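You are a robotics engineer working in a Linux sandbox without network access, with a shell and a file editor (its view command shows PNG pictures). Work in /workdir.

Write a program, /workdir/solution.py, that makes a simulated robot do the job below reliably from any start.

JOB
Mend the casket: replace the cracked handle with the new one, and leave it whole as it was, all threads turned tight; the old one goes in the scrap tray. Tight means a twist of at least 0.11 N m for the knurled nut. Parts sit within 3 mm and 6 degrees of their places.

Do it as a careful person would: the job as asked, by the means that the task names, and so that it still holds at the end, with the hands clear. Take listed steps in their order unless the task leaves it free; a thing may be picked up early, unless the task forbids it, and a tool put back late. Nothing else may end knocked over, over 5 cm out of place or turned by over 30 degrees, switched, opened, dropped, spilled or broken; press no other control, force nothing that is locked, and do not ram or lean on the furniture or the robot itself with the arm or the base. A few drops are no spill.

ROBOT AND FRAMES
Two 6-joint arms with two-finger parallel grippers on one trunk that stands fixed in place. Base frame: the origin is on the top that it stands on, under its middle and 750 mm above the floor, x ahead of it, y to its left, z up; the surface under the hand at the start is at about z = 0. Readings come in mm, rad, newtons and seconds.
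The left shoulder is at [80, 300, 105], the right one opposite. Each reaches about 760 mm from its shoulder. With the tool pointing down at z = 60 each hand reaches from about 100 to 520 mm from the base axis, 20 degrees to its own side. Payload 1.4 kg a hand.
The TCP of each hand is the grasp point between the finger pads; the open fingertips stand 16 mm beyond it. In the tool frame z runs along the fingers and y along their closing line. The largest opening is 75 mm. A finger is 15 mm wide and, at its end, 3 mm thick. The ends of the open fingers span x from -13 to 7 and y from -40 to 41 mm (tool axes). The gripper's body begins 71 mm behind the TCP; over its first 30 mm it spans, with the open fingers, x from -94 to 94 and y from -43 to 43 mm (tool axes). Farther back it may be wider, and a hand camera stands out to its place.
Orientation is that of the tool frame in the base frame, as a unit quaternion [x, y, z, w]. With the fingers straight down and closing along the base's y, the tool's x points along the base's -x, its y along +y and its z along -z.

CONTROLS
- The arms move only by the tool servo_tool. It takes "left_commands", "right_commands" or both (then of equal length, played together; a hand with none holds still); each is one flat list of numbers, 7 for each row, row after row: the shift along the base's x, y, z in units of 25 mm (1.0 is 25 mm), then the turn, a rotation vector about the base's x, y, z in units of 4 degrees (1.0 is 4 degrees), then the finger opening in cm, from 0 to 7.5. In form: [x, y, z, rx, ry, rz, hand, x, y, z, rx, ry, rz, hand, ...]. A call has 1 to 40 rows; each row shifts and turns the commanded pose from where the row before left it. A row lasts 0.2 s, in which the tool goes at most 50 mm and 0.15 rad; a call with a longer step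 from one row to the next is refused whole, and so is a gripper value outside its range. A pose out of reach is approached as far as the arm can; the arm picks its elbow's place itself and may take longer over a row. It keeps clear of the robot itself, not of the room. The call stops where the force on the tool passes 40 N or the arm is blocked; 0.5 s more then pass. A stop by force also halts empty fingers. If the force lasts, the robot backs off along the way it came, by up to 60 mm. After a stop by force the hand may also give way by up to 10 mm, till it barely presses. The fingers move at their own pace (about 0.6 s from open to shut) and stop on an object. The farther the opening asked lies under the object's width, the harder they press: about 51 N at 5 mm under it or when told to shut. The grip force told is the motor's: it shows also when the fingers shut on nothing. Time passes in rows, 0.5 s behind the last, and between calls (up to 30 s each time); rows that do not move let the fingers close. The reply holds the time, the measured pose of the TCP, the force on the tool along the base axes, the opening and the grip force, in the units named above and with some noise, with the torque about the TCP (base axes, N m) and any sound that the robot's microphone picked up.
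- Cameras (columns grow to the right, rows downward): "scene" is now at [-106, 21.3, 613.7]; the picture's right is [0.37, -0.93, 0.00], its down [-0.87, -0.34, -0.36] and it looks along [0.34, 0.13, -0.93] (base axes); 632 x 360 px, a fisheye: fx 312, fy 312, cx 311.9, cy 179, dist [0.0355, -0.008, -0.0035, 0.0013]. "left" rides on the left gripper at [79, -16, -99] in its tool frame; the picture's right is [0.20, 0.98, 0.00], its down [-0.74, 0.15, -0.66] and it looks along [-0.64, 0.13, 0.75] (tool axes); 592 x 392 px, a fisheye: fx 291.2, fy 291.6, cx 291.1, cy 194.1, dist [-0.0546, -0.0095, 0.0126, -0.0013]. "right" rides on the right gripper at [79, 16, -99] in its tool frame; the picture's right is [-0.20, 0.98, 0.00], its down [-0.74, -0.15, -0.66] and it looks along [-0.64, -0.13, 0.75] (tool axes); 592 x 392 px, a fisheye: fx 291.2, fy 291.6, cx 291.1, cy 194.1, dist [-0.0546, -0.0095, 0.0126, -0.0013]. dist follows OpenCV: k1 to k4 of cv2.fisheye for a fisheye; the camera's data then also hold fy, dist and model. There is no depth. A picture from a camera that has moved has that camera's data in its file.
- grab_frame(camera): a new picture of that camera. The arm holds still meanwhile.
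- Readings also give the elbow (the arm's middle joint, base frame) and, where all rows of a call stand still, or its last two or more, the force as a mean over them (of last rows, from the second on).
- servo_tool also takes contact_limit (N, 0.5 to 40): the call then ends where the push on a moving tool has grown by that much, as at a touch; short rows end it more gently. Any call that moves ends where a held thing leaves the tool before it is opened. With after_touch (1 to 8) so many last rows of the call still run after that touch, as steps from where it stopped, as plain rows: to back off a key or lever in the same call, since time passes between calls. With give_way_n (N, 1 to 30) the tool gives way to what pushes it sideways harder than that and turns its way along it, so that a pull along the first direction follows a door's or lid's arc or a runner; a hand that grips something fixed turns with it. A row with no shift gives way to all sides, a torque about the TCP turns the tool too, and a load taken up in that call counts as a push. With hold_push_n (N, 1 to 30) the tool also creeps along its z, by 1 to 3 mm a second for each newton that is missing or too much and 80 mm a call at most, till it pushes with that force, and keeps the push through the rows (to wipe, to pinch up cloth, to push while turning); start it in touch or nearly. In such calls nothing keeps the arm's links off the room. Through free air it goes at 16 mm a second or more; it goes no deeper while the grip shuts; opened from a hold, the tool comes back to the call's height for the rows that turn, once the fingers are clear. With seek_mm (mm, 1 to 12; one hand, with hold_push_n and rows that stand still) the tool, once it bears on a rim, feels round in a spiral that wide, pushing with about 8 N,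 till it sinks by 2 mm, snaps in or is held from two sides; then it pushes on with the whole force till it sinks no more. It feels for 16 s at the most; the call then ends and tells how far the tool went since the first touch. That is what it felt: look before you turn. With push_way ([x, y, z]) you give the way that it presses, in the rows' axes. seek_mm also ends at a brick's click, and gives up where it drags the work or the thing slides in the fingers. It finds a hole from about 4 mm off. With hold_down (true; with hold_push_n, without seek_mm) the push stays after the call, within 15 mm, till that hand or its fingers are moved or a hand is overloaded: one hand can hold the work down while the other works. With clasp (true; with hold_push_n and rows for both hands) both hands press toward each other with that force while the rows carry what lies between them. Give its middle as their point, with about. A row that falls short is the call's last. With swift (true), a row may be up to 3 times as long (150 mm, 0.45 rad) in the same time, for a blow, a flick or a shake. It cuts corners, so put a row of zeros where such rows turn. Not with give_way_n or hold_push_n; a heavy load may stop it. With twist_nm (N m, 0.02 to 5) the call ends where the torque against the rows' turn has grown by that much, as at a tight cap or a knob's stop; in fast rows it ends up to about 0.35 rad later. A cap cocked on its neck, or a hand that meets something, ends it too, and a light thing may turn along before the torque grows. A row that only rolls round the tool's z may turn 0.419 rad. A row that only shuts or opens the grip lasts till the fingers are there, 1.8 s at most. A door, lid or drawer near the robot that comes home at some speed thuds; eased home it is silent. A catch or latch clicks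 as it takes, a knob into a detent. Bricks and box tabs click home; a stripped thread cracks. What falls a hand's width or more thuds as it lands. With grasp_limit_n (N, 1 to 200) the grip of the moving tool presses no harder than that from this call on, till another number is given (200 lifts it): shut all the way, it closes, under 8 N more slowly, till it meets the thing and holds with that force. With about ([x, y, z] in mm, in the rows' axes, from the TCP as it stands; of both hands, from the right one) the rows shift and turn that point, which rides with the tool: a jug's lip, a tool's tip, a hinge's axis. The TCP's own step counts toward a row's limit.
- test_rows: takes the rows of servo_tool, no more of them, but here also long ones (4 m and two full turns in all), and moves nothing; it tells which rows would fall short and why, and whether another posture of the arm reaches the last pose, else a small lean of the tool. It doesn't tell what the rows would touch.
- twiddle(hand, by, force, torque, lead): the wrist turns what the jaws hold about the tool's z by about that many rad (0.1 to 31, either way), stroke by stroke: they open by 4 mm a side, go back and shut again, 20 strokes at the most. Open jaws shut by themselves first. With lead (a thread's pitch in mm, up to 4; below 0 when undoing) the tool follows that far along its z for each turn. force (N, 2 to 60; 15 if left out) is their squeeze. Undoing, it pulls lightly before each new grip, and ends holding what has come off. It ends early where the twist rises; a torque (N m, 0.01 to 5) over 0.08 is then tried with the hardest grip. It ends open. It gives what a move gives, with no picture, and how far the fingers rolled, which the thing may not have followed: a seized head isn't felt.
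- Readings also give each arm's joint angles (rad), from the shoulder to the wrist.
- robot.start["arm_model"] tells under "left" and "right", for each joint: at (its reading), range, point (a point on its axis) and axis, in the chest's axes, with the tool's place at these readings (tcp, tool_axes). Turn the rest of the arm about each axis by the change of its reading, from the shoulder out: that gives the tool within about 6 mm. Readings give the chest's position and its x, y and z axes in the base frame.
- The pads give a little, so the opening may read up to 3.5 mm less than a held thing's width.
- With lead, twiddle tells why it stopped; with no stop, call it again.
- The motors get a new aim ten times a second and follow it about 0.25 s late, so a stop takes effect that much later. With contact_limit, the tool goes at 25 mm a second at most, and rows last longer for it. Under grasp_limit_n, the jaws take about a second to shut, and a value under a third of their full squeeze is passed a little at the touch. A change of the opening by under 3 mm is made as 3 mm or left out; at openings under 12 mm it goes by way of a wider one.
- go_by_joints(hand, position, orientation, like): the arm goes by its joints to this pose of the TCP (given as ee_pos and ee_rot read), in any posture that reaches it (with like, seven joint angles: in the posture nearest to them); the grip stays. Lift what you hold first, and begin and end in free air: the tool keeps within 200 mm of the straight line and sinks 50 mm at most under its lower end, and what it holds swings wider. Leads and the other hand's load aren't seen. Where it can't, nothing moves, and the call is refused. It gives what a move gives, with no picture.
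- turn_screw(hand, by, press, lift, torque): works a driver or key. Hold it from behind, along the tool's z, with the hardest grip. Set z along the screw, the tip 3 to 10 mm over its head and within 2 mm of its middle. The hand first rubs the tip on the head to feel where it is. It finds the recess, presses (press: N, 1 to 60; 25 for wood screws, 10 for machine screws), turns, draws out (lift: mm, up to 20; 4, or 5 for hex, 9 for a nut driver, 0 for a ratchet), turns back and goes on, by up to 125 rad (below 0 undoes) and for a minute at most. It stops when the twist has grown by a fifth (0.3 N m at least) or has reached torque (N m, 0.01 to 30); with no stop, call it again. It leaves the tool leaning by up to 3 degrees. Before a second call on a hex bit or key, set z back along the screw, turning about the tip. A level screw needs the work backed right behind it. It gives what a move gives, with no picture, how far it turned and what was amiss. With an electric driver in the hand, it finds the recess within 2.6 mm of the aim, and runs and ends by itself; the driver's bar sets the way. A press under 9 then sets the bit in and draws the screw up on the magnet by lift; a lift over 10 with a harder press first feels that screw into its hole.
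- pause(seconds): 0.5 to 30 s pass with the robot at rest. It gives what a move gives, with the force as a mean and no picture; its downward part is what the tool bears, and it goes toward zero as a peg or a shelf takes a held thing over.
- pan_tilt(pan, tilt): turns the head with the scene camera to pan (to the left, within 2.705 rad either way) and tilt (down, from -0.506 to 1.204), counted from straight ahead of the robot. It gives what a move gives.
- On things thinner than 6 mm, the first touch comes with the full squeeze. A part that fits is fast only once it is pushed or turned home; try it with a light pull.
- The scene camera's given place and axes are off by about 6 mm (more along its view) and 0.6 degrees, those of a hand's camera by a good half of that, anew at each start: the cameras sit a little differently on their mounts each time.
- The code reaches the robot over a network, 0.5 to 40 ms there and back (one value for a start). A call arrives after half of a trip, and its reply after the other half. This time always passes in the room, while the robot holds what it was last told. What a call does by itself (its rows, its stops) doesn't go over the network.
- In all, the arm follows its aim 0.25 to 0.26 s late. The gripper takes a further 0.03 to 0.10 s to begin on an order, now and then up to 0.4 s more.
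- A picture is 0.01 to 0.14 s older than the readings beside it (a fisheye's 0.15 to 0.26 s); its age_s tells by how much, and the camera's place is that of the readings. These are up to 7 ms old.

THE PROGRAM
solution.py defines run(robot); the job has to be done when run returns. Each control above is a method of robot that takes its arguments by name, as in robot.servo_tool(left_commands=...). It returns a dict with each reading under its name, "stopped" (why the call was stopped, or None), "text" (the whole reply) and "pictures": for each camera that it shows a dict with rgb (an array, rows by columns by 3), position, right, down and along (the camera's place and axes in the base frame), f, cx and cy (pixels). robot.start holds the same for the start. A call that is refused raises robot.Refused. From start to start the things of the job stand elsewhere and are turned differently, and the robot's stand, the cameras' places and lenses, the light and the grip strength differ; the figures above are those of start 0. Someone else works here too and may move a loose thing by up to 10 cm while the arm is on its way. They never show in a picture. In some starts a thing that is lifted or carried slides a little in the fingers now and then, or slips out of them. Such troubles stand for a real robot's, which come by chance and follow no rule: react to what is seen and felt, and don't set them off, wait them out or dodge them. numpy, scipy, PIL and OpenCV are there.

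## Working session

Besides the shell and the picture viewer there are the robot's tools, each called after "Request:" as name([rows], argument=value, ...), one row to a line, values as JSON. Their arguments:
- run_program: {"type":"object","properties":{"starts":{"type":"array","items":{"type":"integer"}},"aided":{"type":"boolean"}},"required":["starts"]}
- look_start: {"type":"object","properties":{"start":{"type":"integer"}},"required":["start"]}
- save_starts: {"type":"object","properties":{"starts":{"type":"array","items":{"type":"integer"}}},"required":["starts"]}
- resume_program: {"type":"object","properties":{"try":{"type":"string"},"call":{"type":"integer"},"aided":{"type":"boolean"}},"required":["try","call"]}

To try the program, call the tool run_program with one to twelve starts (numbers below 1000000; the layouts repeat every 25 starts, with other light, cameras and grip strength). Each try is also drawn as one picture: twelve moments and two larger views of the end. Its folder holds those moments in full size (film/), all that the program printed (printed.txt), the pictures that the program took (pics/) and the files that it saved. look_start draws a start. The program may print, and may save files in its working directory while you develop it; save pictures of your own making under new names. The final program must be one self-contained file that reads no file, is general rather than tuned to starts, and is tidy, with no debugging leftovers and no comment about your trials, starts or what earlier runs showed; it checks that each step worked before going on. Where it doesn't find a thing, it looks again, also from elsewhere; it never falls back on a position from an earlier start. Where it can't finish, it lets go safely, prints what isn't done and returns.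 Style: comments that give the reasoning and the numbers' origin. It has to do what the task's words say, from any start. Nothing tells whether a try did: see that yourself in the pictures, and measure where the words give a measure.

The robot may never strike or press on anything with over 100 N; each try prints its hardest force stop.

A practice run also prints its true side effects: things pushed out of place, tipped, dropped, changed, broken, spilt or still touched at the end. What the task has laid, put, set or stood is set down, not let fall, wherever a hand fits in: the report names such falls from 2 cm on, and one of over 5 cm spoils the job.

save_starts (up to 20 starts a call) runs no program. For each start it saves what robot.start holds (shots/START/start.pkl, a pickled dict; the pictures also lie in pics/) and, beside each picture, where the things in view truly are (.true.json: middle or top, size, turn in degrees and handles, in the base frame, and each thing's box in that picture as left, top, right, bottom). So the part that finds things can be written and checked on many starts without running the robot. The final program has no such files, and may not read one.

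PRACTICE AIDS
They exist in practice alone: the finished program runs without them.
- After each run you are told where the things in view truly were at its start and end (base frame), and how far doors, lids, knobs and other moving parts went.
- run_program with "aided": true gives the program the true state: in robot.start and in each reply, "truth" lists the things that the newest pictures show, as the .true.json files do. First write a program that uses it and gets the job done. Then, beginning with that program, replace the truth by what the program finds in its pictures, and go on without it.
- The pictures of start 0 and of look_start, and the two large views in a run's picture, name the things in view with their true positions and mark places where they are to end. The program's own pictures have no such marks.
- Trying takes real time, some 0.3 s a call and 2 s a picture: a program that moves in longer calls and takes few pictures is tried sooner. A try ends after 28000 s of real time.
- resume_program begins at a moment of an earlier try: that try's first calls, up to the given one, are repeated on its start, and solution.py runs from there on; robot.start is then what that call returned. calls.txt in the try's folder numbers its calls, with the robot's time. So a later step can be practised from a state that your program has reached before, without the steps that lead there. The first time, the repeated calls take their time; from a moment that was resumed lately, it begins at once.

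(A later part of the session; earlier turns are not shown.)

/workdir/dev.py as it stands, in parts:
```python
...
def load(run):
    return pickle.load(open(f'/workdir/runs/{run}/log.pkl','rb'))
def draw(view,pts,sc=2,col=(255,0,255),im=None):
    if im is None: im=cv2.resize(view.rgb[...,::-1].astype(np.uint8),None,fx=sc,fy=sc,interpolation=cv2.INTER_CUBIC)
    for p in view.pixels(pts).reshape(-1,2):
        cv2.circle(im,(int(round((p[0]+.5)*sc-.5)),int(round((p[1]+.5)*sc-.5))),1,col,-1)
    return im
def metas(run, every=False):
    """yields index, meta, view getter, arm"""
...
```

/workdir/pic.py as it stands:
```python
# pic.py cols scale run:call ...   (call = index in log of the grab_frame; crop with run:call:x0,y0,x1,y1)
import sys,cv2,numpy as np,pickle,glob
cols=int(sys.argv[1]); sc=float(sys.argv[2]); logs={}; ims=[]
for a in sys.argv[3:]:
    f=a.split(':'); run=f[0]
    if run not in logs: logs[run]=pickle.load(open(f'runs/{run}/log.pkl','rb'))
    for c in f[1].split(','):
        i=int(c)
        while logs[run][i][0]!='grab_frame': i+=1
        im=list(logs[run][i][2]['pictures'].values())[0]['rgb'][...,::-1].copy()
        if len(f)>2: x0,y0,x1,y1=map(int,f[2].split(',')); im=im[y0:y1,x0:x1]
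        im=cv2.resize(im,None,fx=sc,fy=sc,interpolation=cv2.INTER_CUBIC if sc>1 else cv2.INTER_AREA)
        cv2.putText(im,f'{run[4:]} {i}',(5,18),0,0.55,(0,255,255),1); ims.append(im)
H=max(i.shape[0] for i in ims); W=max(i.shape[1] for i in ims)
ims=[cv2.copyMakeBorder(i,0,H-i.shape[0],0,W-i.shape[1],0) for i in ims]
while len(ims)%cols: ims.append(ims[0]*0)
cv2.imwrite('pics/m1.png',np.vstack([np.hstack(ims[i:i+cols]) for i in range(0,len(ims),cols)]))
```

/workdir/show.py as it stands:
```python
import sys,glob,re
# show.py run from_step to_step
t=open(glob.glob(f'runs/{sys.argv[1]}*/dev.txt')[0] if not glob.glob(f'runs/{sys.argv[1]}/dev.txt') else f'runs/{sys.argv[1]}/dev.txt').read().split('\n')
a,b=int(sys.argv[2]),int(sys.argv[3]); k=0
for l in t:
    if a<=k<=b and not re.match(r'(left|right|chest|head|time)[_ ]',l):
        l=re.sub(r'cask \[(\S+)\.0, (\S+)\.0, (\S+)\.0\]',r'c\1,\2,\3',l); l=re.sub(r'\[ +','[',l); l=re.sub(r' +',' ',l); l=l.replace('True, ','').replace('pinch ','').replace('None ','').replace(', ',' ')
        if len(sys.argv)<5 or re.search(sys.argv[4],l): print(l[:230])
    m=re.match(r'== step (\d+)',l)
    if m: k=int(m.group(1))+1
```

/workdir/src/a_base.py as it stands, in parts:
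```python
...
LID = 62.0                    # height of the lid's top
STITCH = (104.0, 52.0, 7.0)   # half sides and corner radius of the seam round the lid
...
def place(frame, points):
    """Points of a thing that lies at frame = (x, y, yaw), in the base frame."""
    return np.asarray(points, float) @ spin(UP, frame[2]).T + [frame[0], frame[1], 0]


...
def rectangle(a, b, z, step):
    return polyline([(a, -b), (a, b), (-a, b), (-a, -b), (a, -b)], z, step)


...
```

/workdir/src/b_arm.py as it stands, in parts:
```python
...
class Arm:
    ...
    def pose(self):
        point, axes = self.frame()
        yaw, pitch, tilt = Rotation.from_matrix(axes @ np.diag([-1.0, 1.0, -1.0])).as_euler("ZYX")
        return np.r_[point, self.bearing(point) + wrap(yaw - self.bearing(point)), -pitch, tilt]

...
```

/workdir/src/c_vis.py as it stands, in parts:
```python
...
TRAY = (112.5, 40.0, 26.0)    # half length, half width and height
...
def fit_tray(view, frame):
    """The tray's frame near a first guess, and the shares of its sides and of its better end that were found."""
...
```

```bash
cd /workdir && python3 show.py 016_start0 9 10 'turned|Trouble|gauge|gently|step|on stud|SOUND' | cut -c1-200
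```

```text
475 t666 turned -3.60 80.4 z87.9 [0.41 0.26 0.44] [-80.9 -1.1 88.6] w 24.0 F [2.8 -3.3 3.5] Mz 0.07 c201,122,42 -91.0 0 col[-80 0 71]-93/0 nut[-80 -1 87]48/0
477 t667 gently (672 83 1 4) [-79.8 -0.9 87.4] w 24.0 F [2.7 -3.1 2.9] Mz 0.08 c201,122,42 -91.0 0 col[-80 0 71]-93/0 nut[-80 -1 87]47/0
482 t679 turned -3.60 79.9 z91.0 [0.32 0. 0.09] [-81.6 -0.8 91.4] w 23.8 F [1.7 -4. 4. ] Mz 0.03 c201,122,42 -91.0 0 col[-80 -1 71]-93/0 nut[-80 -1 86]-155/0
484 t680 gently (647 61 1 4) [-79.8 -0.8 90.6] w 23.8 F [1.6 -3.2 3.3] Mz 0.09 c201,122,42 -91.0 0 col[-80 -1 71]-93/0 nut[-80 -1 86]-156/0
486 t688 turned -3.60 79.3 z87.5 [0.96 -0.2 0.44] [-79.2 -1.5 88. ] w 23.8 F [3.6 -5.1 3.2] Mz 0.07 c201,122,42 -91.0 0 col[-80 -1 71]-93/0 nut[-80 -1 86]3/0
488 t696 turned -3.60 78.7 z88.6 [0.86 -0.57 0.17] [-79.8 -0.3 89. ] w 23.6 F [2.1 -3.7 2.7] Mz 0.1 c201,122,42 -91.0 0 col[-80 -1 71]-93/0 nut[-80 -1 85]156/0
490 t697 turned (659 68 1 4) [-80.1 0. 88.9] w 23.6 F [2.2 -3.1 1.9] Mz 0.08 c201,122,42 -91.0 0 col[-80 -1 71]-93/0 nut[-80 -1 85]155/0
492 t706 turned -3.60 78.1 z86.9 [1.01 -0.13 0.39] [-79.8 -1.5 87.4] w 24.0 F [3.1 -3.8 1.9] Mz 0.09 c201,122,42 -91.0 0 col[-80 -1 71]-93/0 nut[-80 -1 85]-50/0
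494 t714 turned -3.60 77.6 z87.8 [0.5 -0.33 0.08] [-80.5 -0.1 88.5] w 24.1 F [2.1 -4.3 1.8] Mz 0.06 c201,122,42 -91.0 0 col[-80 -1 71]-93/0 nut[-80 -2 84]106/0
496 t722 turned -3.60 77.0 z87.3 [0.84 -0.58 -0.21] [-80.2 -0.8 87.8] w 24.1 F [2.5 -3.3 2.2] Mz 0.08 c201,122,42 -91.0 0 col[-80 -1 71]-93/0 nut[-80 -2 83]-98/0
498 t730 turned -3.60 76.4 z86.7 [1.02 -0.82 -0.44] [-80.2 -0.8 87. ] w 23.6 F [2.3 -3.6 3.2] Mz 0.07 c202,121,42 -91.0 0 col[-79 0 71]-93/0 nut[-80 -1 83]61/0
500 t730 turned (661 78 2 4) [-79.9 -1. 86.7] w 23.6 F [2.5 -3.6 2.3] Mz 0.08 c202,121,42 -91.0 0 col[-79 0 71]-93/0 nut[-80 -1 83]60/0
502 t739 turned -3.60 75.8 z85.7 [0.27 -0.3 -0.47] [-80. -0.9 85.3] w 23.6 F [3.3 -3. 1.5] Mz 0.05 c202,121,42 -91.0 0 col[-79 0 71]-93/0 nut[-80 -1 82]-144/0
504 t745 turned -0.90 75.7 z83.5 [0.27 -1.38 0.2 ] [-78.9 0.8 83.2] w 23.8 F [-3.2 4.6 -0.2] Mz 0.06 c201,121,42 -91.0 0 col[-79 -1 71]-93/0 nut[-80 -2 82]164/0
505 t746 turned -0.40 75.6 z83.2 [0.27 -1.38 0.2 ] [-78.7 0.2 83.4] w 23.6 F [-2.3 5.3 -1. ] Mz 0.06 c201,121,42 -91.0 0 col[-79 -1 71]-93/0 nut[-80 -2 82]140/0
506 t747 turned -0.40 75.6 z83.4 [0.27 -1.38 0.2 ] [-79.2 0.4 83.7] w 23.6 F [-2.2 4.9 0.6] Mz 0.06 c201,121,42 -91.0 0 col[-79 -1 71]-93/0 nut[-80 -2 82]117/0
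507 t748 turned -0.40 75.5 z83.7 [0.27 -1.38 0.2 ] [-80.1 0.1 83.7] w 23.6 F [3.6 -3.7 3.2] Mz 0.07 c201,121,42 -91.0 0 col[-79 -1 71]-93/0 nut[-80 -2 82]93/0
508 t750 turned -0.40 75.4 z83.7 [0.27 -1.38 0.2 ] [-79.8 -0.5 83.8] w 23.6 F [2.9 -5.3 2. ] Mz 0.08 c201,121,42 -91.0 0 col[-79 -1 71]-93/0 nut[-80 -2 82]70/0
509 t751 turned -0.40 75.4 z83.8 [0.27 -1.38 0.2 ] [-80.4 0.3 83.7] w 23.6 F [2.2 -5.6 2.2] Mz 0.08 c201,121,42 -91.0 0 col[-79 -1 71]-93/0 nut[-80 -2 82]47/0
510 t752 turned -0.40 75.3 z83.7 [0.27 -1.38 0.2 ] [-80.6 0.2 83.5] w 23.6 F [3.9 -4.7 2. ] Mz 0.04 c201,121,42 -91.0 0 col[-79 -1 71]-93/0 nut[-80 -2 82]24/0
511 t754 turned -0.30 75.3 z83.5 [0.27 -1.38 0.2 ] [-80.6 0. 83.5] w 23.6 F [2. -4.9 1. ] Mz 0.08 c201,121,42 -91.0 0 col[-79 -1 71]-93/0 nut[-80 -2 82]6/0
513 t759 turned -0.40 75.2 z84.4 [0.29 -1.62 0.32] [-79.5 2.2 84.5] w 24.0 F [-2.4 4.7 0.6] Mz 0.08 c201,121,42 -91.0 0 col[-79 -1 71]-93/0 nut[-80 -2 82]-16/0
514 t761 turned -0.40 75.1 z84.5 [0.29 -1.62 0.32] [-78.4 1.7 84.5] w 24.0 F [-2.1 4.7 0.2] Mz 0.04 c201,121,42 -91.0 0 col[-79 -1 71]-93/0 nut[-80 -2 82]-39/0
515 t762 turned -0.40 75.1 z84.5 [0.29 -1.62 0.32] [-78.8 1.7 84.8] w 24.0 F [-1.9 3.7 0.4] Mz 0.05 c201,121,42 -91.0 0 col[-79 -1 71]-93/0 nut[-80 -2 82]-62/0
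516 t763 turned -0.40 75.0 z84.8 [0.29 -1.62 0.32] [-78.3 1. 85. ] w 24.0 F [-2.6 6. -0.5] Mz 0.11 c201,121,42 -91.0 0 col[-79 -1 71]-93/0 nut[-80 -2 82]-85/0
517 t765 turned -0.40 75.0 z85.0 [0.29 -1.62 0.32] [-78.7 0.7 85.2] w 24.0 F [4.1 -2.3 1.5] Mz 0.18 c201,121,42 -91.0 0 col[-79 -1 71]-93/0 nut[-80 -2 81]-107/0
521 t770 turned -0.25 75.0 z84.4 [0.31 -0.98 0.66] [-79. 1.3 84.6] w 23.5 F [-2.1 5.7 -1.1] Mz 0.24 c201,121,42 -91.0 0 col[-80 -1 71]-93/0 nut[-80 -1 81]-120/0
522 t772 turned -0.25 75.0 z84.6 [0.31 -0.98 0.66] [-79.6 1.1 84.7] w 24.0 F [-2.4 6.1 0.5] Mz 0.28 c201,121,42 -91.0 0 col[-80 -1 71]-93/0 nut[-80 -1 81]-128/0
523 t773 turned -0.25 75.0 z84.7 [0.31 -0.98 0.66] [-79.5 0.4 85. ] w 23.6 F [3.2 -5.3 2.7] Mz 0.12 c201,121,42 -91.0 0 col[-80 -1 71]-93/0 nut[-80 -1 81]-128/0
525 t778 turned -0.40 75.0 z84.5 [0.05 -1. 0.66] [-80.1 2.8 84.6] w 24.1 F [-3. 4.7 0.5] Mz 0.17 c201,121,42 -91.0 0 col[-80 -1 71]-93/0 nut[-80 -2 81]-128/0
526 t779 turned -0.40 75.0 z84.6 [0.05 -1. 0.66] [-79.2 1. 84.9] w 24.0 F [-3.2 4.5 0.1] Mz 0.25 c201,121,42 -91.0 0 col[-80 -1 71]-93/0 nut[-80 -2 81]-128/0
528 t780 turned (762 66 4 4) [-79.9 -0.3 86. ] w 24.0 F [-2.6 4.6 0.3] Mz 0.19 c201,121,42 -91.0 0 col[-80 -1 71]-93/0 nut[-80 -2 81]-128/0
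532 t785 turned -0.25 75.0 z84.0 [0.84 -0.57 -0.16] [-80. -0.2 83.3] w 23.6 F [-1.1 5.5 -1.1] Mz 0.16 c201,121,42 -91.0 0 col[-80 -1 71]-93/0 nut[-80 -1 81]-129/0
533 t787 turned -0.25 75.0 z83.3 [0.84 -0.57 -0.16] [-82. -1.3 83.8] w 24.0 F [1.3 1.2 -1.1] Mz 0.27 c201,121,42 -91.0 0 col[-80 -1 71]-93/0 nut[-80 -1 81]-129/0
534 t788 turned -0.25 75.0 z83.8 [0.84 -0.57 -0.16] [-81.7 -1.5 83.5] w 23.6 F [2.4 -4.6 2.7] Mz 0.1 c201,121,42 -91.0 0 col[-80 -1 71]-93/0 nut[-80 -1 81]-129/0
536 t792 turned -0.40 75.0 z84.5 [0.03 -0.59 -0.17] [-79.7 -0.2 83.9] w 24.1 F [-2.4 4.3 0.4] Mz 0.17 c201,121,42 -91.0 0 col[-80 -1 71]-93/0 nut[-80 -2 81]-129/0
537 t794 turned -0.40 75.0 z83.9 [0.03 -0.59 -0.17] [-79.8 -1.3 83.9] w 24.0 F [-2.4 4.7 0.3] Mz 0.29 c201,121,42 -91.0 0 col[-80 -1 71]-93/0 nut[-80 -2 81]-129/0
541 t799 turned -0.25 75.0 z84.4 [0.38 -0.27 0.28] [-80.2 -0.1 84.3] w 23.6 F [-1.6 4.8 0.3] Mz 0.14 c201,121,42 -91.0 0 col[-80 -1 71]-93/0 nut[-80 -1 81]-129/0
542 t800 turned -0.25 75.0 z84.3 [0.38 -0.27 0.28] [-81.8 -1.9 84.7] w 24.0 F [-0.5 1.1 -3.8] Mz 0.31 c201,121,42 -91.0 0 col[-80 -1 71]-93/0 nut[-80 -1 81]-130/0
543 t802 turned -0.25 75.0 z84.7 [0.38 -0.27 0.28] [-81.1 -0.5 84.5] w 23.6 F [3.2 -4.4 3.1] Mz 0.13 c201,121,42 -91.0 0 col[-80 -1 71]-93/0 nut[-80 -1 81]-130/0
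545 t806 turned -0.40 75.0 z84.0 [0.27 -0.57 0.49] [-80.2 0.2 83.8] w 24.1 F [-3.9 5.9 -0.7] Mz 0.19 c201,121,42 -91.0 0 col[-80 -1 71]-94/0 nut[-80 -1 81]-130/0
547 t810 turned -0.25 75.0 z84.5 [0.13 -0.19 0.49] [-80. 0.2 84.6] w 23.6 F [-2.1 3.9 0.3] Mz 0.12 c201,121,42 -91.0 0 col[-80 -1 71]-94/0 nut[-80 -1 81]-130/0
548 t812 turned -0.25 75.0 z84.6 [0.13 -0.19 0.49] [-80.4 -0.8 84.7] w 23.8 F [-2.1 4.3 0.9] Mz 0.28 c201,121,42 -91.0 0 col[-80 -1 71]-94/0 nut[-80 -1 81]-130/0
549 t813 turned -0.25 75.0 z84.7 [0.13 -0.19 0.49] [-80.6 -0.4 84.9] w 23.8 F [3.3 -5.7 2.4] Mz 0.08 c201,121,42 -91.0 0 col[-80 -1 71]-94/0 nut[-80 -1 81]-131/0
Trouble: a nut doesn't get tight
 on stud [-79.89 -0.1 74.59]
564 t830 gauge (624 33 3 4) [-79.1 -1. 83.5] w 38.1 F [2.1 -5.2 1.6] Mz -0.04 c201,121,42 -91.0 0 col[-80 -1 71]-94/0 nut[-80 -1 81]-131/0
 on stud [-79.91 0.15 74.47]
566 t833 turned -0.40 75.0 z84.0 [0.29 0.06 0.04] [-79.6 0.6 84.5] w 24.1 F [-2.2 5.5 0. ] Mz 0.2 c201,121,42 -91.0 0 col[-80 0 71]-94/0 nut[-80 -1 81]-131/0
570 t839 turned -0.25 75.0 z84.3 [0.61 -0.15 -0.46] [-80.3 1. 84.3] w 23.6 F [-2.8 4.4 0.2] Mz 0.1 c201,121,42 -91.0 0 col[-80 0 71]-94/0 nut[-80 -1 81]-131/0
571 t841 turned -0.25 75.0 z84.3 [0.61 -0.15 -0.46] [-82.3 -0.2 84.3] w 23.8 F [-1.7 3.6 0.2] Mz 0.3 c201,121,42 -91.0 0 col[-80 0 71]-94/0 nut[-80 -1 81]-131/0
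572 t842 turned -0.25 75.0 z84.3 [0.61 -0.15 -0.46] [-80.6 -0.1 84.6] w 23.8 F [2.8 -5. 2. ] Mz 0.16 c201,121,42 -91.0 0 col[-80 0 71]-94/0 nut[-80 -1 81]-131/0
574 t846 turned -0.40 75.0 z85.1 [0.37 -0.14 -0.71] [-79.2 -0.5 84.7] w 24.1 F [-2. 4.6 -0.1] Mz 0.21 c201,121,42 -91.0 0 col[-80 -1 71]-94/0 nut[-80 -1 81]-131/0
582 t856 turned -0.25 75.0 z85.2 [0.87 -0.13 0.09] [-80.1 1. 85.5] w 23.8 F [-1.7 6.1 0.1] Mz 0.08 c201,121,42 -91.0 0 col[-80 -1 71]-94/0 nut[-80 -1 81]-131/0
583 t857 turned -0.25 75.0 z85.5 [0.87 -0.13 0.09] [-81.5 -0.2 86. ] w 23.6 F [-0.7 1. -1.9] Mz 0.31 c201,121,42 -91.0 0 col[-80 -1 71]-94/0 nut[-80 -1 81]-132/0
584 t859 turned -0.25 75.0 z86.0 [0.87 -0.13 0.09] [-79.4 -0.3 85.9] w 24.0 F [2.7 -5.6 2.7] Mz 0.15 c201,121,42 -91.0 0 col[-80 -1 71]-94/0 nut[-80 -1 81]-132/0
586 t863 turned -0.40 75.0 z84.3 [1.39 -1.11 0.18] [-79.1 -0.4 84. ] w 24.1 F [-3.4 4.4 0.6] Mz 0.25 c201,121,42 -91.0 0 col[-80 0 71]-94/0 nut[-80 -1 81]-132/0
592 t870 turned -0.25 75.0 z85.0 [1.38 -0.78 0.32] [-79.7 1.3 85.4] w 23.8 F [-2.2 5.3 -0.7] Mz 0.13 c201,121,42 -91.0 0 col[-80 -1 71]-94/0 nut[-80 -1 81]-132/0
593 t872 turned -0.25 75.0 z85.4 [1.38 -0.78 0.32] [-81.6 -1. 85.8] w 23.6 F [0.1 -0.2 -2. ] Mz 0.33 c201,121,42 -91.0 0 col[-80 -1 71]-94/0 nut[-80 -1 81]-132/0
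594 t874 turned -0.25 75.0 z85.8 [1.38 -0.78 0.32] [-81.4 0.1 85.8] w 24.0 F [3.7 -5.1 2.3] Mz 0.17 c201,121,42 -91.0 0 col[-80 -1 71]-94/0 nut[-80 -1 81]-132/0
596 t878 turned -0.40 75.0 z84.4 [0.62 -1.1 0.38] [-80.4 1.8 84.4] w 24.0 F [-2.5 5.4 0.3] Mz 0.29 c201,121,42 -91.0 0 col[-80 -1 71]-94/0 nut[-80 -1 81]-133/0
598 t879 turned (605 27 7 4) [-80. 0.4 84.2] w 24.0 F [-2.5 4.3 -1.2] Mz 0.23 c201,121,42 -91.0 0 col[-80 -1 71]-94/0 nut[-80 -1 81]-133/0
604 t887 turned -0.25 75.0 z82.1 [0.58 -0.28 0.04] [-79.5 0.3 82.1] w 23.8 F [-1.2 5.8 -1.2] Mz 0.13 c201,121,42 -91.0 0 col[-80 0 71]-94/0 nut[-80 -1 81]-133/0
605 t888 turned -0.25 75.0 z82.1 [0.58 -0.28 0.04] [-82.3 -1.4 82. ] w 23.6 F [-0.9 4.9 -0.1] Mz 0.31 c201,121,42 -91.0 0 col[-80 0 71]-94/0 nut[-80 -1 81]-133/0
606 t890 turned -0.25 75.0 z82.0 [0.58 -0.28 0.04] [-80.3 -0.7 82.3] w 24.0 F [3.8 -5.4 2.2] Mz 0.17 c201,121,42 -91.0 0 col[-80 0 71]-94/0 nut[-80 -1 81]-133/0
608 t894 turned -0.40 75.0 z85.4 [0.39 -0.18 -0.32] [-80.3 0.5 85.3] w 24.0 F [-2.5 4.1 -0.7] Mz 0.26 c201,121,42 -91.0 0 col[-80 0 71]-94/0 nut[-80 -1 81]-133/0
612 t900 turned -0.25 75.0 z84.8 [0.25 -0.81 -0.74] [-78.8 0.8 85.4] w 23.8 F [-2.4 4.9 0.2] Mz 0.17 c201,120,42 -91.0 0 col[-79 0 71]-94/0 nut[-80 -1 81]-134/0
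613 t902 turned -0.25 75.0 z85.4 [0.25 -0.81 -0.74] [-81.1 -1. 85.8] w 23.6 F [0. 2.4 -2.4] Mz 0.32 c201,120,42 -91.0 0 col[-79 0 71]-94/0 nut[-80 -1 81]-134/0
614 t903 turned -0.25 75.0 z85.8 [0.25 -0.81 -0.74] [-80.4 -1.3 85.8] w 24.0 F [3. -5.8 0.4] Mz 0.16 c201,120,42 -91.0 0 col[-79 0 71]-94/0 nut[-80 -1 81]-134/0
616 t908 turned -0.40 75.0 z83.3 [0.42 -0.56 -0.28] [-79.1 -1.5 82.8] w 24.0 F [-2.7 4.2 -0.5] Mz 0.26 c201,120,42 -91.0 0 col[-79 0 71]-94/0 nut[-80 -1 81]-134/0
620 t914 turned -0.25 75.0 z84.0 [0.74 -0.58 -0.13] [-79.8 0.3 84.2] w 24.0 F [-2.5 6.6 -0.2] Mz 0.14 c201,120,42 -91.0 0 col[-79 0 71]-94/0 nut[-80 -1 81]-134/0
621 t915 turned -0.25 75.0 z84.2 [0.74 -0.58 -0.13] [-81.3 -1. 84.3] w 23.6 F [-2.4 4.9 -0.6] Mz 0.34 c201,120,42 -91.0 0 col[-79 0 71]-94/0 nut[-80 -1 81]-134/0
622 t917 turned -0.25 75.0 z84.3 [0.74 -0.58 -0.13] [-80.3 -0.5 84.3] w 24.0 F [3.4 -4.6 2.1] Mz 0.2 c201,120,42 -91.0 0 col[-79 0 71]-94/0 nut[-80 -1 81]-135/0
624 t921 turned -0.40 75.0 z84.7 [0.8 -0.86 -0.2 ] [-80.3 0.2 84.4] w 24.0 F [-2.5 5.3 0.2] Mz 0.23 c201,120,42 -91.0 0 col[-79 0 71]-94/0 nut[-80 -1 81]-135/0
628 t927 turned -0.25 75.0 z84.8 [0.55 -0.47 -0.07] [-79.1 0.7 86.7] w 24.0 F [-2.1 4.6 -0.2] Mz 0.22 c201,120,42 -91.0 0 col[-79 0 71]-94/0 nut[-80 -1 81]-135/0
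629 t928 turned -0.25 75.0 z86.7 [0.55 -0.47 -0.07] [-79.9 -0.7 87. ] w 23.6 F [0.8 0.4 -1. ] Mz 0.33 c201,120,42 -91.0 0 col[-79 0 71]-94/0 nut[-80 -1 81]-135/0
630 t930 turned -0.25 75.0 z87.0 [0.55 -0.47 -0.07] [-78.7 -0.1 87.1] w 24.0 F [3.5 -4. 2.3] Mz 0.18 c201,120,42 -91.0 0 col[-79 0 71]-94/0 nut[-80 -1 81]-135/0
632 t934 turned -0.40 75.0 z85.0 [1.24 -0.82 -0.25] [-79.8 -0.5 84.9] w 24.0 F [-3.1 3.8 -0.7] Mz 0.26 c201,120,42 -91.0 0 col[-79 0 71]-94/0 nut[-80 -1 81]-135/0
634 t935 turned (614 28 4 4) [-79.6 -0.6 84.9] w 24.0 F [-1.8 4.6 0.4] Mz 0.25 c201,120,42 -91.0 0 col[-79 0 71]-94/0 nut[-80 -1 81]-135/0
639 t942 turned -0.25 75.0 z83.9 [1.27 -0.05 -0.44] [-79.1 0.5 83.8] w 24.0 F [-1.3 5.7 -0.7] Mz 0.14 c201,120,42 -91.0 0 col[-79 0 71]-94/0 nut[-80 -1 81]-135/0
640 t944 turned -0.25 75.0 z83.8 [1.27 -0.05 -0.44] [-81.9 -1.3 84. ] w 23.5 F [-1.7 5. -0.2] Mz 0.3 c201,120,42 -91.0 0 col[-79 0 71]-94/0 nut[-80 -1 81]-136/0
641 t946 turned -0.25 75.0 z84.0 [1.27 -0.05 -0.44] [-80.8 -0.6 84.3] w 24.0 F [4.1 -4.1 2.3] Mz 0.24 c201,120,42 -91.0 0 col[-79 0 71]-94/0 nut[-80 -1 81]-136/0
643 t946 gauge (563 39 2 4) [-79.9 0.1 83.3] w 24.0 F [4.2 -3.4 2.1] Mz 0.19 c201,120,42 -91.0 0 col[-79 0 71]-94/0 nut[-80 -1 81]-136/0
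 on stud [-79.96 -0.08 74.73]
== step 9 done at call 644
699 t1025 turned -3.60 80.4 z90.5 [0.89 -0.75 -0.85] [78.4 -0.3 90.3] w 23.5 F [4.4 -1. 3.3] Mz 0.1 c201,120,42 -91.0 0 col[81 -2 71]-94/0 nut[80 -3 87]62/0
701 t1026 gently (617 38 1 4) [79.9 -0. 89.7] w 23.5 F [4.1 -0.9 4.1] Mz 0.03 c201,120,42 -91.0 0 col[81 -2 71]-94/0 nut[80 -3 87]61/0
706 t1039 turned -3.60 79.9 z89.1 [1.45 -0.39 -0.6 ] [80. -2.6 88.9] w 23.8 F [3.3 -1.3 1.2] Mz 0.06 c201,120,42 -91.0 0 col[81 -2 71]-94/0 nut[80 -3 86]-146/0
708 t1040 gently (600 54 2 4) [81.4 -1.6 88.2] w 23.6 F [4.5 -1.3 2. ] Mz 0.08 c201,120,42 -91.0 0 col[81 -2 71]-94/0 nut[80 -3 86]-147/0
710 t1048 turned -3.60 79.3 z87.9 [1.15 -0.82 -0.41] [79.3 0.3 87.7] w 24.0 F [4.5 -1.6 2.2] Mz 0.1 c201,120,42 -92.0 0 col[81 -1 71]-94/0 nut[80 -1 86]8/0
712 t1056 turned -3.60 78.7 z88.6 [1.17 -0.79 -0.66] [80. -0.5 88.2] w 24.1 F [3.1 -1.4 3. ] Mz 0.09 c201,120,42 -92.0 0 col[81 -1 71]-94/0 nut[80 -1 85]162/0
714 t1057 turned (617 62 1 4) [80.3 -0.6 88.3] w 24.1 F [3.6 -2.3 3.1] Mz 0.05 c201,120,42 -92.0 0 col[81 -1 71]-94/0 nut[80 -1 85]161/0
716 t1065 turned -3.60 78.1 z86.3 [1.16 -0.71 -0.19] [80.8 -0.7 86.4] w 24.1 F [4.8 -0.9 1.7] Mz 0.07 c201,120,42 -92.0 0 col[81 -1 71]-94/0 nut[80 -1 85]-42/0
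718 t1073 turned -3.60 77.6 z87.0 [0.98 -0.6 -0.2 ] [79.9 -0.3 87.1] w 23.6 F [2.4 -0.8 2.6] Mz 0.06 c202,120,42 -92.0 0 col[81 0 71]-94/0 nut[80 0 84]120/0
720 t1081 turned -3.60 77.0 z86.6 [1.01 -0.07 -0.23] [81.2 -1.5 86.5] w 23.8 F [4.1 -0.4 1.5] Mz 0.07 c202,120,42 -92.0 0 col[81 0 71]-94/0 nut[80 0 84]-88/0
722 t1089 turned -3.60 76.4 z85.5 [1.15 0.12 -0. ] [80.4 -0.6 85.7] w 23.8 F [4.1 -0.9 2.1] Mz 0.04 c202,120,42 -92.0 0 col[81 0 71]-94/0 nut[80 0 83]66/0
724 t1090 turned (617 50 0 4) [80.4 -0.7 85.7] w 23.8 F [4.3 -1.6 3.3] Mz 0.05 c202,120,42 -92.0 0 col[81 0 71]-94/0 nut[80 0 83]64/0
726 t1098 turned -3.60 75.8 z85.0 [1.11 -0.39 0.24] [79.9 -0.7 85. ] w 24.0 F [2.3 -1.4 2.1] Mz 0.05 c202,120,42 -92.0 0 col[81 0 71]-94/0 nut[80 0 82]-140/0
728 t1104 turned -0.90 75.7 z85.3 [1.11 -0.07 0.18] [80.2 1.5 84.9] w 24.1 F [-4.8 2.2 0.1] Mz 0.06 c202,120,42 -92.0 0 col[81 0 71]-94/0 nut[80 -1 82]169/0
729 t1106 turned -0.40 75.6 z84.9 [1.11 -0.07 0.18] [80.1 1.9 85. ] w 24.1 F [-3.8 2.2 -0.1] Mz 0.1 c202,120,42 -92.0 0 col[81 0 71]-94/0 nut[80 -1 82]145/0
730 t1107 turned -0.40 75.6 z85.0 [1.11 -0.07 0.18] [80.7 1.7 84.8] w 24.1 F [-3.8 5. 0. ] Mz 0.05 c202,120,42 -92.0 0 col[81 0 71]-94/0 nut[80 -1 82]123/0
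731 t1108 turned -0.40 75.5 z84.8 [1.11 -0.07 0.18] [81.5 1.1 84.9] w 24.1 F [4.4 -1. 0.8] Mz 0.09 c202,120,42 -92.0 0 col[81 0 71]-94/0 nut[80 -1 82]100/0
732 t1110 turned -0.40 75.4 z84.9 [1.11 -0.07 0.18] [82. 0.6 84.9] w 24.1 F [4.4 -0.2 1.3] Mz 0.05 c202,120,42 -92.0 0 col[81 0 71]-94/0 nut[80 -1 82]77/0
733 t1111 turned -0.40 75.4 z84.9 [1.11 -0.07 0.18] [82. -0.3 84.9] w 24.1 F [3.2 -2.2 2.4] Mz 0.05 c202,120,42 -92.0 0 col[81 0 71]-94/0 nut[80 -1 82]54/0
734 t1112 turned -0.40 75.3 z84.9 [1.11 -0.07 0.18] [81.4 -0.8 85. ] w 24.1 F [4. -2.6 1.4] Mz 0.03 c202,120,42 -92.0 0 col[81 0 71]-94/0 nut[80 0 82]31/0
735 t1113 turned -0.30 75.3 z85.0 [1.11 -0.07 0.18] [81. -1.3 84.9] w 24.1 F [3.6 -2.5 0.9] Mz 0.08 c202,120,42 -92.0 0 col[81 0 71]-94/0 nut[80 0 82]15/0
737 t1119 turned -0.40 75.2 z85.6 [0.99 -0.36 -0.19] [79.2 1.2 85.8] w 23.6 F [-1.8 3.6 -0.1] Mz 0.08 c202,120,42 -92.0 0 col[81 0 71]-94/0 nut[80 -1 82]3/0
738 t1120 turned -0.40 75.1 z85.8 [0.99 -0.36 -0.19] [80.4 1.1 85.7] w 23.6 F [-3. 2.1 0.3] Mz 0.06 c202,120,42 -92.0 0 col[81 0 71]-94/0 nut[80 -1 82]-20/0
739 t1122 turned -0.40 75.1 z85.7 [0.99 -0.36 -0.19] [80.7 1. 85.6] w 23.6 F [-2.7 2.9 0.4] Mz 0.06 c202,120,42 -92.0 0 col[81 0 71]-94/0 nut[80 -1 82]-43/0
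740 t1123 turned -0.40 75.0 z85.6 [0.99 -0.36 -0.19] [80.5 1.2 85.8] w 23.6 F [-3.5 3.6 -0.2] Mz 0.08 c202,120,42 -92.0 0 col[81 0 71]-94/0 nut[80 -1 82]-66/0
741 t1124 turned -0.40 75.0 z85.8 [0.99 -0.36 -0.19] [80.8 0.8 85.6] w 23.6 F [4.6 -0.3 -0.6] Mz 0.06 c202,120,42 -92.0 0 col[81 0 71]-94/0 nut[80 -1 82]-89/0
742 t1126 turned -0.40 75.0 z85.6 [0.99 -0.36 -0.19] [81.5 0.4 85.9] w 23.6 F [4.3 -0.4 1.2] Mz 0.08 c202,120,42 -92.0 0 col[81 0 71]-94/0 nut[80 -1 81]-112/0
743 t1127 turned -0.40 75.0 z85.9 [0.99 -0.36 -0.19] [81.2 -0. 86. ] w 23.6 F [5.1 -0.7 1.8] Mz 0.24 c202,120,42 -92.0 0 col[81 0 71]-94/0 nut[80 -1 81]-133/0
746 t1132 turned -0.25 75.0 z85.2 [0.32 -1.16 0.26] [80.4 -0.5 85.6] w 23.6 F [-3.3 3.5 0.3] Mz 0.12 c202,120,42 -92.0 0 col[81 0 71]-94/0 nut[80 -1 81]-133/0
747 t1133 turned -0.25 75.0 z85.6 [0.32 -1.16 0.26] [79.3 -0.8 85.9] w 23.5 F [-1.7 4.2 0.6] Mz 0.29 c202,120,42 -92.0 0 col[81 0 71]-94/0 nut[80 -1 81]-139/0
748 t1135 turned -0.25 75.0 z85.9 [0.32 -1.16 0.26] [80.9 0.4 85.9] w 24.0 F [4.6 -1.6 2. ] Mz 0.21 c202,120,42 -92.0 0 col[81 0 71]-94/0 nut[80 -1 81]-141/0
750 t1136 gauge (609 58 2 4) [80.5 0.4 86.5] w 24.0 F [4.7 -1.7 1.8] Mz 0.19 c202,120,42 -92.0 0 col[81 0 71]-94/0 nut[80 -1 81]-142/0
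 on stud [79.75 0.19 74.82]
== step 10 done at call 751
```

```bash
cd /workdir && ls runs/016_start0 | head -30; cat runs/016_start0/printed.txt | tail -30; python3 show.py 016_start3 5 5 | cut -c1-220 | head -70
```

```text
calls.txt
dev.txt
film
film.png
log.pkl
pics
printed.txt
solution.py
state0.pkl
state1.pkl
state10.pkl
state11.pkl
state2.pkl
state3.pkl
state4.pkl
state5.pkl
state6.pkl
state7.pkl
state8.pkl
state9.pkl
Trouble: a nut doesn't get tight
== step 11 done at call 752
real 856 cpu 34 calls 753

 plan left [-1.99 0. 0. 0. ]
194 t330 over (378 45 4 6) [2. -0.1 108.4] w 35.6 F [1.6 -4.5 1.7] Mz 0.06 c164,40,42 -114.0 0 cra[0 -1 80]-114/0
200 t336 old lifted (389 50 1 6) [10.5 -0.1 119.7] w 18.0 F [0. 2.1 -3.1] Mz 0.06 c164,40,42 -114.0 0 cra[0 -1 111]-114/0
 measure tray 0.56 0.4 [221.05 258.68 3.13 0. ]
 measure tray 0.6 0.94 [234.75 253.33 -0.02 0. ]
 tray close [227.5 253.13 0.03] 0.0
 measure tray 0.57 0.5 [237.03 257.39 -0.02 0. ]
 measure tray 0.59 1.0 [234.26 253.14 -0.02 0. ]
 tray close [226.99 253.05 0. ] 0.0
 measure tray 0.57 0.5 [237.14 257.42 -0.02 0. ]
 measure tray 0.58 1.0 [234.32 253.34 -0.01 0. ]
 tray close [226.76 253.14 -0.02] 0.0
Trouble: the tray keeps moving
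 sink 3 2.4 lag 10 band 6
 touch 2.4 [-2.9 1. 1.6]
 sink 3 0.2 lag 25 band 6
 touch 0.2 [-4.2 0.7 4.6]
 plan left [-2. -0.01 0. 0. ]
239 t381 over (337 42 3 6) [-1.1 -3.5 114.2] w 36.0 F [0. 5.3 -2. ] Mz 0.05 c164,40,42 -114.0 0 
Trouble: the fingers are 0 mm apart not 18
 plan left [-2. -0.01 0. 0. ]
247 t389 over (364 43 1 6) [-1.4 -1.6 111.1] w 36.0 F [0.9 0.2 1.5] Mz -0.01 c164,40,42 -114.0 0 
Trouble: the fingers are 0 mm apart not 18
FAILED 5 scrapping the cracked handle
real 329 cpu 12 calls 252
```

```bash
cd /workdir && cat > an34.py <<'E'
from dev import *
log=load('016_start3')
for i,(n,kw,r) in enumerate(log):
    if i>=198 and n=='grab_frame':
        tr=[(t['name'],t.get('centre'),t.get('yaw')) for t in r.get('truth',[]) if 'tray' in t['name'] or 'crack' in t['name']]
        print(i,kw,log[i-1][2]['left_ee_pos'],tr)
E
python3 an34.py; python3 pic.py 3 0.9 016_start3:201,205,209,213,216,220
```

```text
200 {'camera': 'left'} [164.8, 35.2, 136.3] [('cracked handle', [165.0, 40.0, 111.0], -114.0), ('scrap tray', None, -90.0), ('scrap tray', [245.0, 267.0, 13.0], -90.0)]
203 {'camera': 'left'} [244.8, 175.8, 145.2] [('cracked handle', [255.0, 181.0, 124.0], 0.0), ('scrap tray', None, -90.0), ('scrap tray', [245.0, 267.0, 13.0], -90.0)]
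206 {'camera': 'left'} [204.0, 159.2, 145.3] [('cracked handle', [216.0, 167.0, 123.0], 1.0), ('scrap tray', None, -90.0), ('scrap tray', [245.0, 267.0, 13.0], -90.0)]
209 {'camera': 'left'} [235.7, 248.4, 82.7] [('cracked handle', [245.0, 251.0, 63.0], 0.0), ('scrap tray', None, -90.0), ('scrap tray', [245.0, 267.0, 13.0], -90.0)]
213 {'camera': 'left'} [239.3, 171.8, 145.0] [('cracked handle', [250.0, 178.0, 124.0], 0.0), ('scrap tray', None, -90.0), ('scrap tray', [245.0, 267.0, 13.0], -90.0)]
216 {'camera': 'left'} [198.0, 157.5, 145.9] [('cracked handle', [210.0, 166.0, 124.0], 0.0), ('scrap tray', None, -90.0), ('scrap tray', [245.0, 267.0, 13.0], -90.0)]
219 {'camera': 'left'} [236.3, 247.9, 83.0] [('cracked handle', [246.0, 250.0, 63.0], 0.0), ('scrap tray', None, -90.0), ('scrap tray', [245.0, 267.0, 13.0], -90.0)]
223 {'camera': 'left'} [238.9, 172.8, 145.1] [('cracked handle', [250.0, 179.0, 124.0], 0.0), ('scrap tray', None, -90.0), ('scrap tray', [245.0, 267.0, 13.0], -90.0)]
226 {'camera': 'left'} [197.4, 158.8, 146.3] [('cracked handle', [209.0, 167.0, 124.0], 1.0), ('scrap tray', None, -90.0), ('scrap tray', [245.0, 267.0, 13.0], -90.0)]
229 {'camera': 'left'} [236.2, 248.5, 82.7] [('cracked handle', [246.0, 251.0, 63.0], 0.0), ('scrap tray', None, -90.0), ('scrap tray', [245.0, 267.0, 13.0], -90.0)]
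239 {'camera': 'left'} [162.2, 22.1, 130.8] [('cracked handle', [244.0, 246.0, 22.0], 1.0), ('scrap tray', None, -89.0), ('scrap tray', [244.0, 260.0, 13.0], -89.0)]
247 {'camera': 'left'} [160.5, 22.7, 127.3] [('cracked handle', [244.0, 246.0, 22.0], 1.0), ('scrap tray', None, -89.0), ('scrap tray', [244.0, 260.0, 13.0], -89.0)]
```

View /workdir/pics/m1.png

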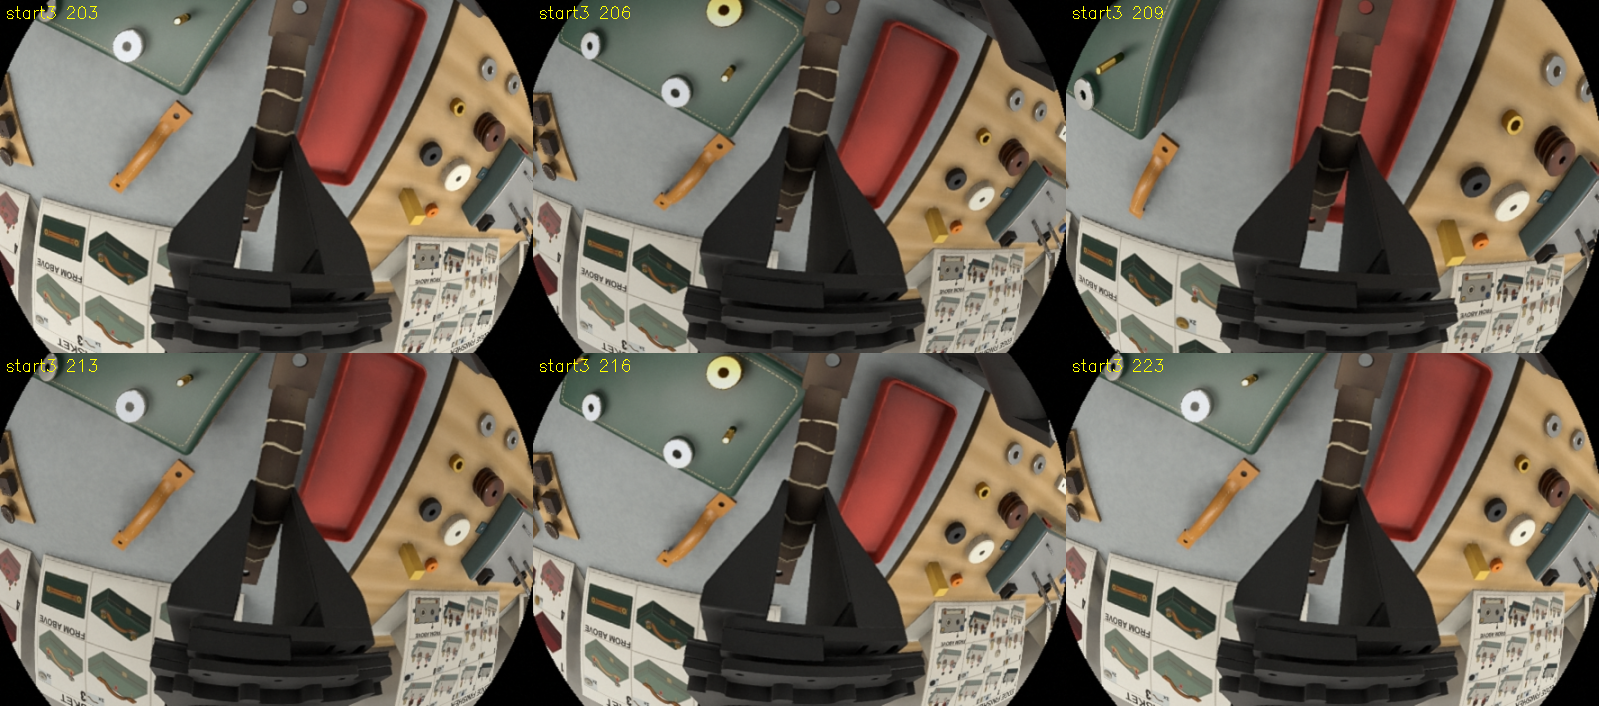

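```bash
cd /workdir && cat > an34.py <<'E'
from dev import *
ims=[]
for i,m,gv,a in metas('016_start3',True):
    if i in (194,200,203,206,209):
        v=gv(); print(i,m['casket'],m['offsets']*1e3,a.pose(),v.pos)
        if i>200:
            im=draw(v,place((234.75,253.33,-0.02),rectangle(*TRAY,4)[0]),1.5)
            im=draw(v,place(m['casket'],rectangle(*STITCH[:2],LID,4)[0]),1.5,(0,255,255),im)
            ims.append(im)
            print(fit_tray(v,np.array([234.75,253.33,-0.02])))
            print([t for t in m['truth'] if 'tray' in t['name']])
cv2.imwrite('pics/m1.png',np.hstack(ims[1:]))
E
python3 an34.py
```

```text
194 [158.48  36.48   1.15] [-2.89 20.85  6.84 38.86 10.77 29.93] [159.43  38.24 108.39  -2.    -0.01  -0.  ] [172.14 112.18 220.36]
200 [158.41  36.5    1.15] [-1.48 20.32  6.96 37.49  8.82 28.83] [162.79  46.04 119.69  -2.    -0.    -0.  ] [176.12 120.53 231.23]
203 [158.41  36.5    1.15] [-1.48 20.32  6.96 37.49  8.82 28.83] [236.98 180.67 129.66   0.    -0.     0.  ] [163.86 160.83 241.14]
(array([236.8 , 258.53,  -0.01]), np.float64(0.9642857142857143), np.float64(0.3))
[{'name': 'scrap tray', 'centre': [245.0, 267.0, 13.0], 'size': [80.0, 225.0, 26.0], 'yaw': -90.0, 'tilt': 0, 'foot_top_z': [0.0, 26.0]}]
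206 [158.41  36.5    1.15] [-1.48 20.32  6.96 37.49  8.82 28.83] [197.25 165.12 129.91   0.01   0.    -0.01] [123.76 145.67 241.21]
(array([234.78, 253.29,  -0.02]), np.float64(0.9873417721518988), np.float64(0.9375))
[{'name': 'scrap tray', 'centre': [245.0, 267.0, 13.0], 'size': [80.0, 225.0, 26.0], 'yaw': -90.0, 'tilt': 0, 'foot_top_z': [0.0, 26.0]}]
209 [158.41  36.5    1.15] [-1.48 20.32  6.96 37.49  8.82 28.83] [224.97 251.52  68.4   -0.01  -0.    -0.  ] [151.58 232.96 179.91]
(array([227.27, 253.11,   0.01]), np.float64(0.0), np.float64(0.4))
[{'name': 'scrap tray', 'centre': [245.0, 267.0, 13.0], 'size': [80.0, 225.0, 26.0], 'yaw': -90.0, 'tilt': 0, 'foot_top_z': [0.0, 26.0]}]
```

View /workdir/pics/m1.png

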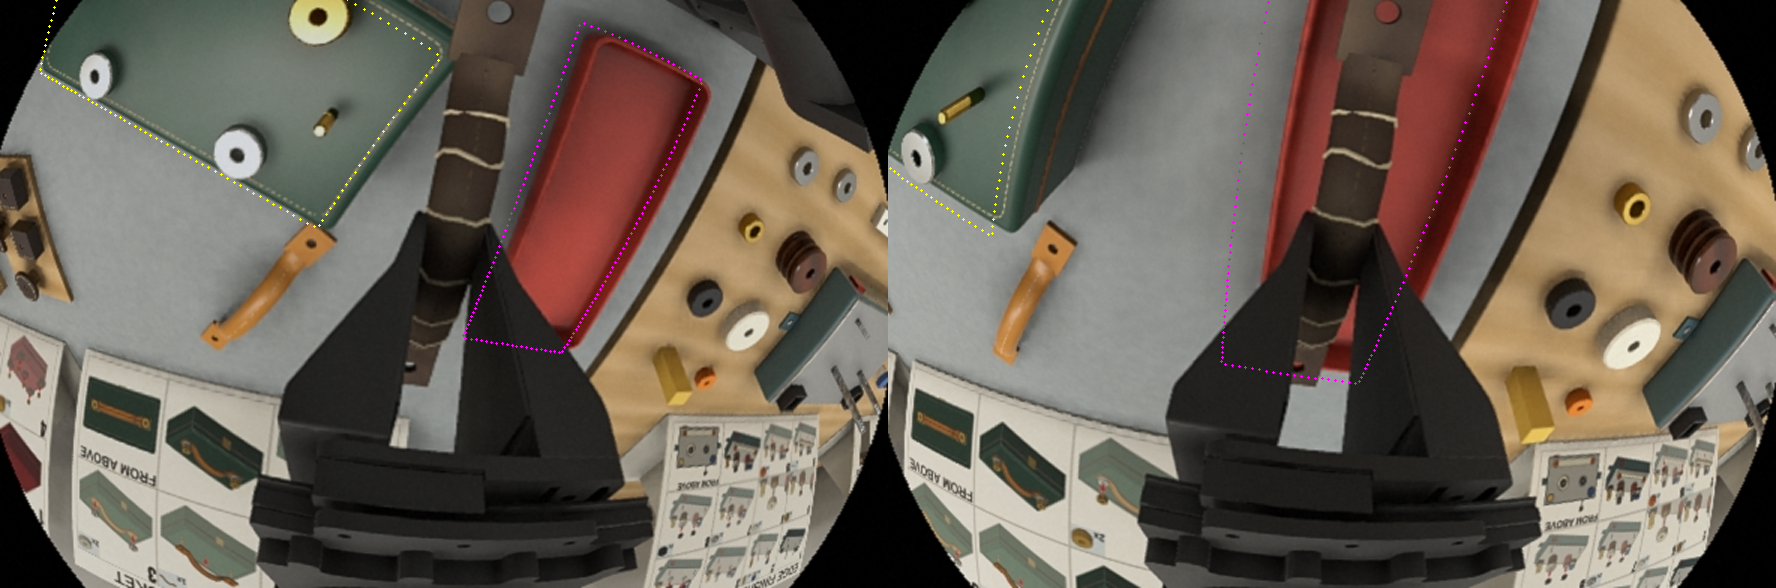

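```bash
cd /workdir && python3 show.py 016_start9 4 5 | cut -c1-220 | tail -42; echo ------; python3 show.py 016_start41 0 12 | grep -n -B6 -A3 Trouble | cut -c1-220 | head -90
```

```text
234 t390 over (529 17 6 5) [80.7 4.5 113.2] w 38.1 F [6.5 -3.9 2.5] Mz -0.03 c354,22,42 -93.0 0 col[80 -1 71]-92/0
 sight collar [79.38 -0.59 67. ] 0.42 0.0
 on stud [79.67 0.13 68.35]
239 t395 shut (558 19 4 5) [79.8 0.4 73.7] w 25.8 F [-7.6 4.2 -0.3] Mz 0.04 c354,22,42 -93.0 0 col[79 -2 71]-94/1
 sight collar [79.08 -1.03 67. ] 0.41 0.04
 on stud [79.62 0.17 68.49]
 held [0.07 -0.09 5.19]
244 t401 above (608 42 3 5) [52.7 -40.6 68.7] w 25.8 F [7.4 -4.5 2.2] Mz -0.08 c354,22,42 -93.0 0 col[52 -42 66]-93/1
 sink 3 0.3 lag 26 band 19
 sink 3 0.4 lag 32 band 19
 sink 3 0.5 lag 36 band 19
 touch 0.5 [-3.7 4.3 2.4]
== step 4 done at call 248
 plan left [-1.6 -0. 0.1 0. ]
252 t410 over (352 29 2 5) [-0.4 -1. 111.5] w 35.7 F [6.9 -5.4 3.3] Mz 0.11 c354,22,42 -93.0 0 cra[0 -2 80]-93/0
257 t416 old lifted (372 16 2 5) [9.4 3.4 119.4] w 18.0 F [-6.6 5.1 -3.4] Mz -0.06 c354,22,42 -93.0 0 cra[2 2 110]-92/1
 measure tray 0.6 0.93 [226.76 312.45 0.01 0. ]
 tray close [233.51 320.77 0.01] 0.9565217391304348
Trouble: the left arm was stopped: out of reach
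Trouble in letting go: the left arm was stopped: out of reach
 plan left [-1.6 0.01 0.1 0. ]
271 t436 over (333 32 2 5) [5.4 -4. 110.6] w 36.0 F [-5.5 6. -3.8] Mz 0.05 c354,22,42 -93.0 0 
Trouble: the fingers are 0 mm apart not 18
 plan left [-1.6 0.01 0.1 0. ]
282 t447 over (387 21 1 5) [4.9 4. 105. ] w 36.0 F [0.6 -0.4 1.3] Mz -0.09 c354,22,42 -93.0 0 
Trouble: the fingers are 0 mm apart not 18
FAILED 5 scrapping the cracked handle
real 370 cpu 18 calls 291

------
69-114 t250 turned 3.60 81.0 z87.6 [0.17 -0.14 -0.03] [-78.8 0.1 87.6] w 23.9 F [3. -2.8 2.5] Mz -0.05 c373,260,42 -106.0 0 col[-80 -1 71]-106/0 nut[-80 -1 88]-44/1
70-116 t251 gently (525 62 0 2) [-79.9 -0.3 88.2] w 23.9 F [4.3 -1.9 1.9] Mz -0.08 c373,260,42 -106.0 0 col[-80 -1 71]-106/0 nut[-80 -1 88]-43/1
71- sink -3 -1.0 lag 26 band 18
72- sink -3 -4.8 lag 19 band 18
73-120 t254 pulled (514 55 0 2) [-79.9 -0.4 93.3] w 23.9 F [3.1 -1.8 0.5] Mz 0.0 c373,260,42 -106.0 0 col[-80 -1 71]-106/0 nut[-80 -2 93]-43/2
74-125 t262 above (False 564 127 0 25) [-50.8 36.6 70.1] w 23.9 F [0.2 1.1 2.2] Mz -0.06 c373,260,42 -106.0 0 nut[-49 34 70]-145/1
75:Trouble: the casket is not where it was
76- sink 3 2.6 lag 18 band 16
77- touch 2.6 [-3.7 1.8 0.7]
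78- sink 3 0.5 lag 27 band 16
--
86- sight nut [-80.19 8.25 81. ] 0.28 0.0
87- on stud [-79.43 0.05 66.52]
88-150 t293 over (506 57 2 2) [-81.4 -0.5 110.5] w 37.6 F [4.9 -1.9 2.1] Mz 0.03 c373,260,42 -106.0 0 col[-79 -1 71]-106/0
89-153 t296 gauge (542 62 6 1) [-81.5 -2.3 78.3] w 37.6 F [0.2 -1.2 2.9] Mz -0.06 c373,260,42 -106.0 0 col[-79 -1 71]-106/0
90- sight nut [-76.03 -0.49 66.52] 0.54 0.07
91- on stud [-79.98 0.15 60.79]
92:Trouble: a nut has left its stud
93-158 t306 over (575 17 2 1) [-78.7 -0.9 110.1] w 37.6 F [5.4 -3.2 2.3] Mz -0.04 c373,260,42 -106.0 0 col[-79 -1 71]-106/0
94- sight nut [-79.57 -0.43 60.79] 0.35 0.0
95-== step 2 done at call 158
96-161 t310 over (630 49 4 1) [-78. 0.9 114.4] w 37.6 F [-5.4 3.2 -3.5] Mz 0.02 c373,260,42 -106.0 0 col[-79 -1 71]-106/0
97- sight collar [-79.19 -0.27 67. ] 0.44 0.0
98:Trouble: a collar is nowhere to be seen
99-166 t313 over (622 38 2 1) [-80.1 2. 112.1] w 37.6 F [-0.8 1. 2.4] Mz -0.03 c373,260,42 -106.0 0 col[-79 -1 71]-106/0
100- sight collar [-79.33 -0.04 67. ] 0.51 0.0
101:Trouble: a collar is nowhere to be seen
102-171 t318 over (600 57 1 2) [-81.7 -2. 111.3] w 37.6 F [0.9 0.4 2.1] Mz -0.01 c373,260,42 -106.0 0 col[-79 -1 71]-106/0
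103- sight collar [-79.1 -0.12 67. ] 0.48 0.0
104:Trouble: a collar is nowhere to be seen
105-FAILED 3 taking off a collar
106-real 256 cpu 11 calls 174
107-
```

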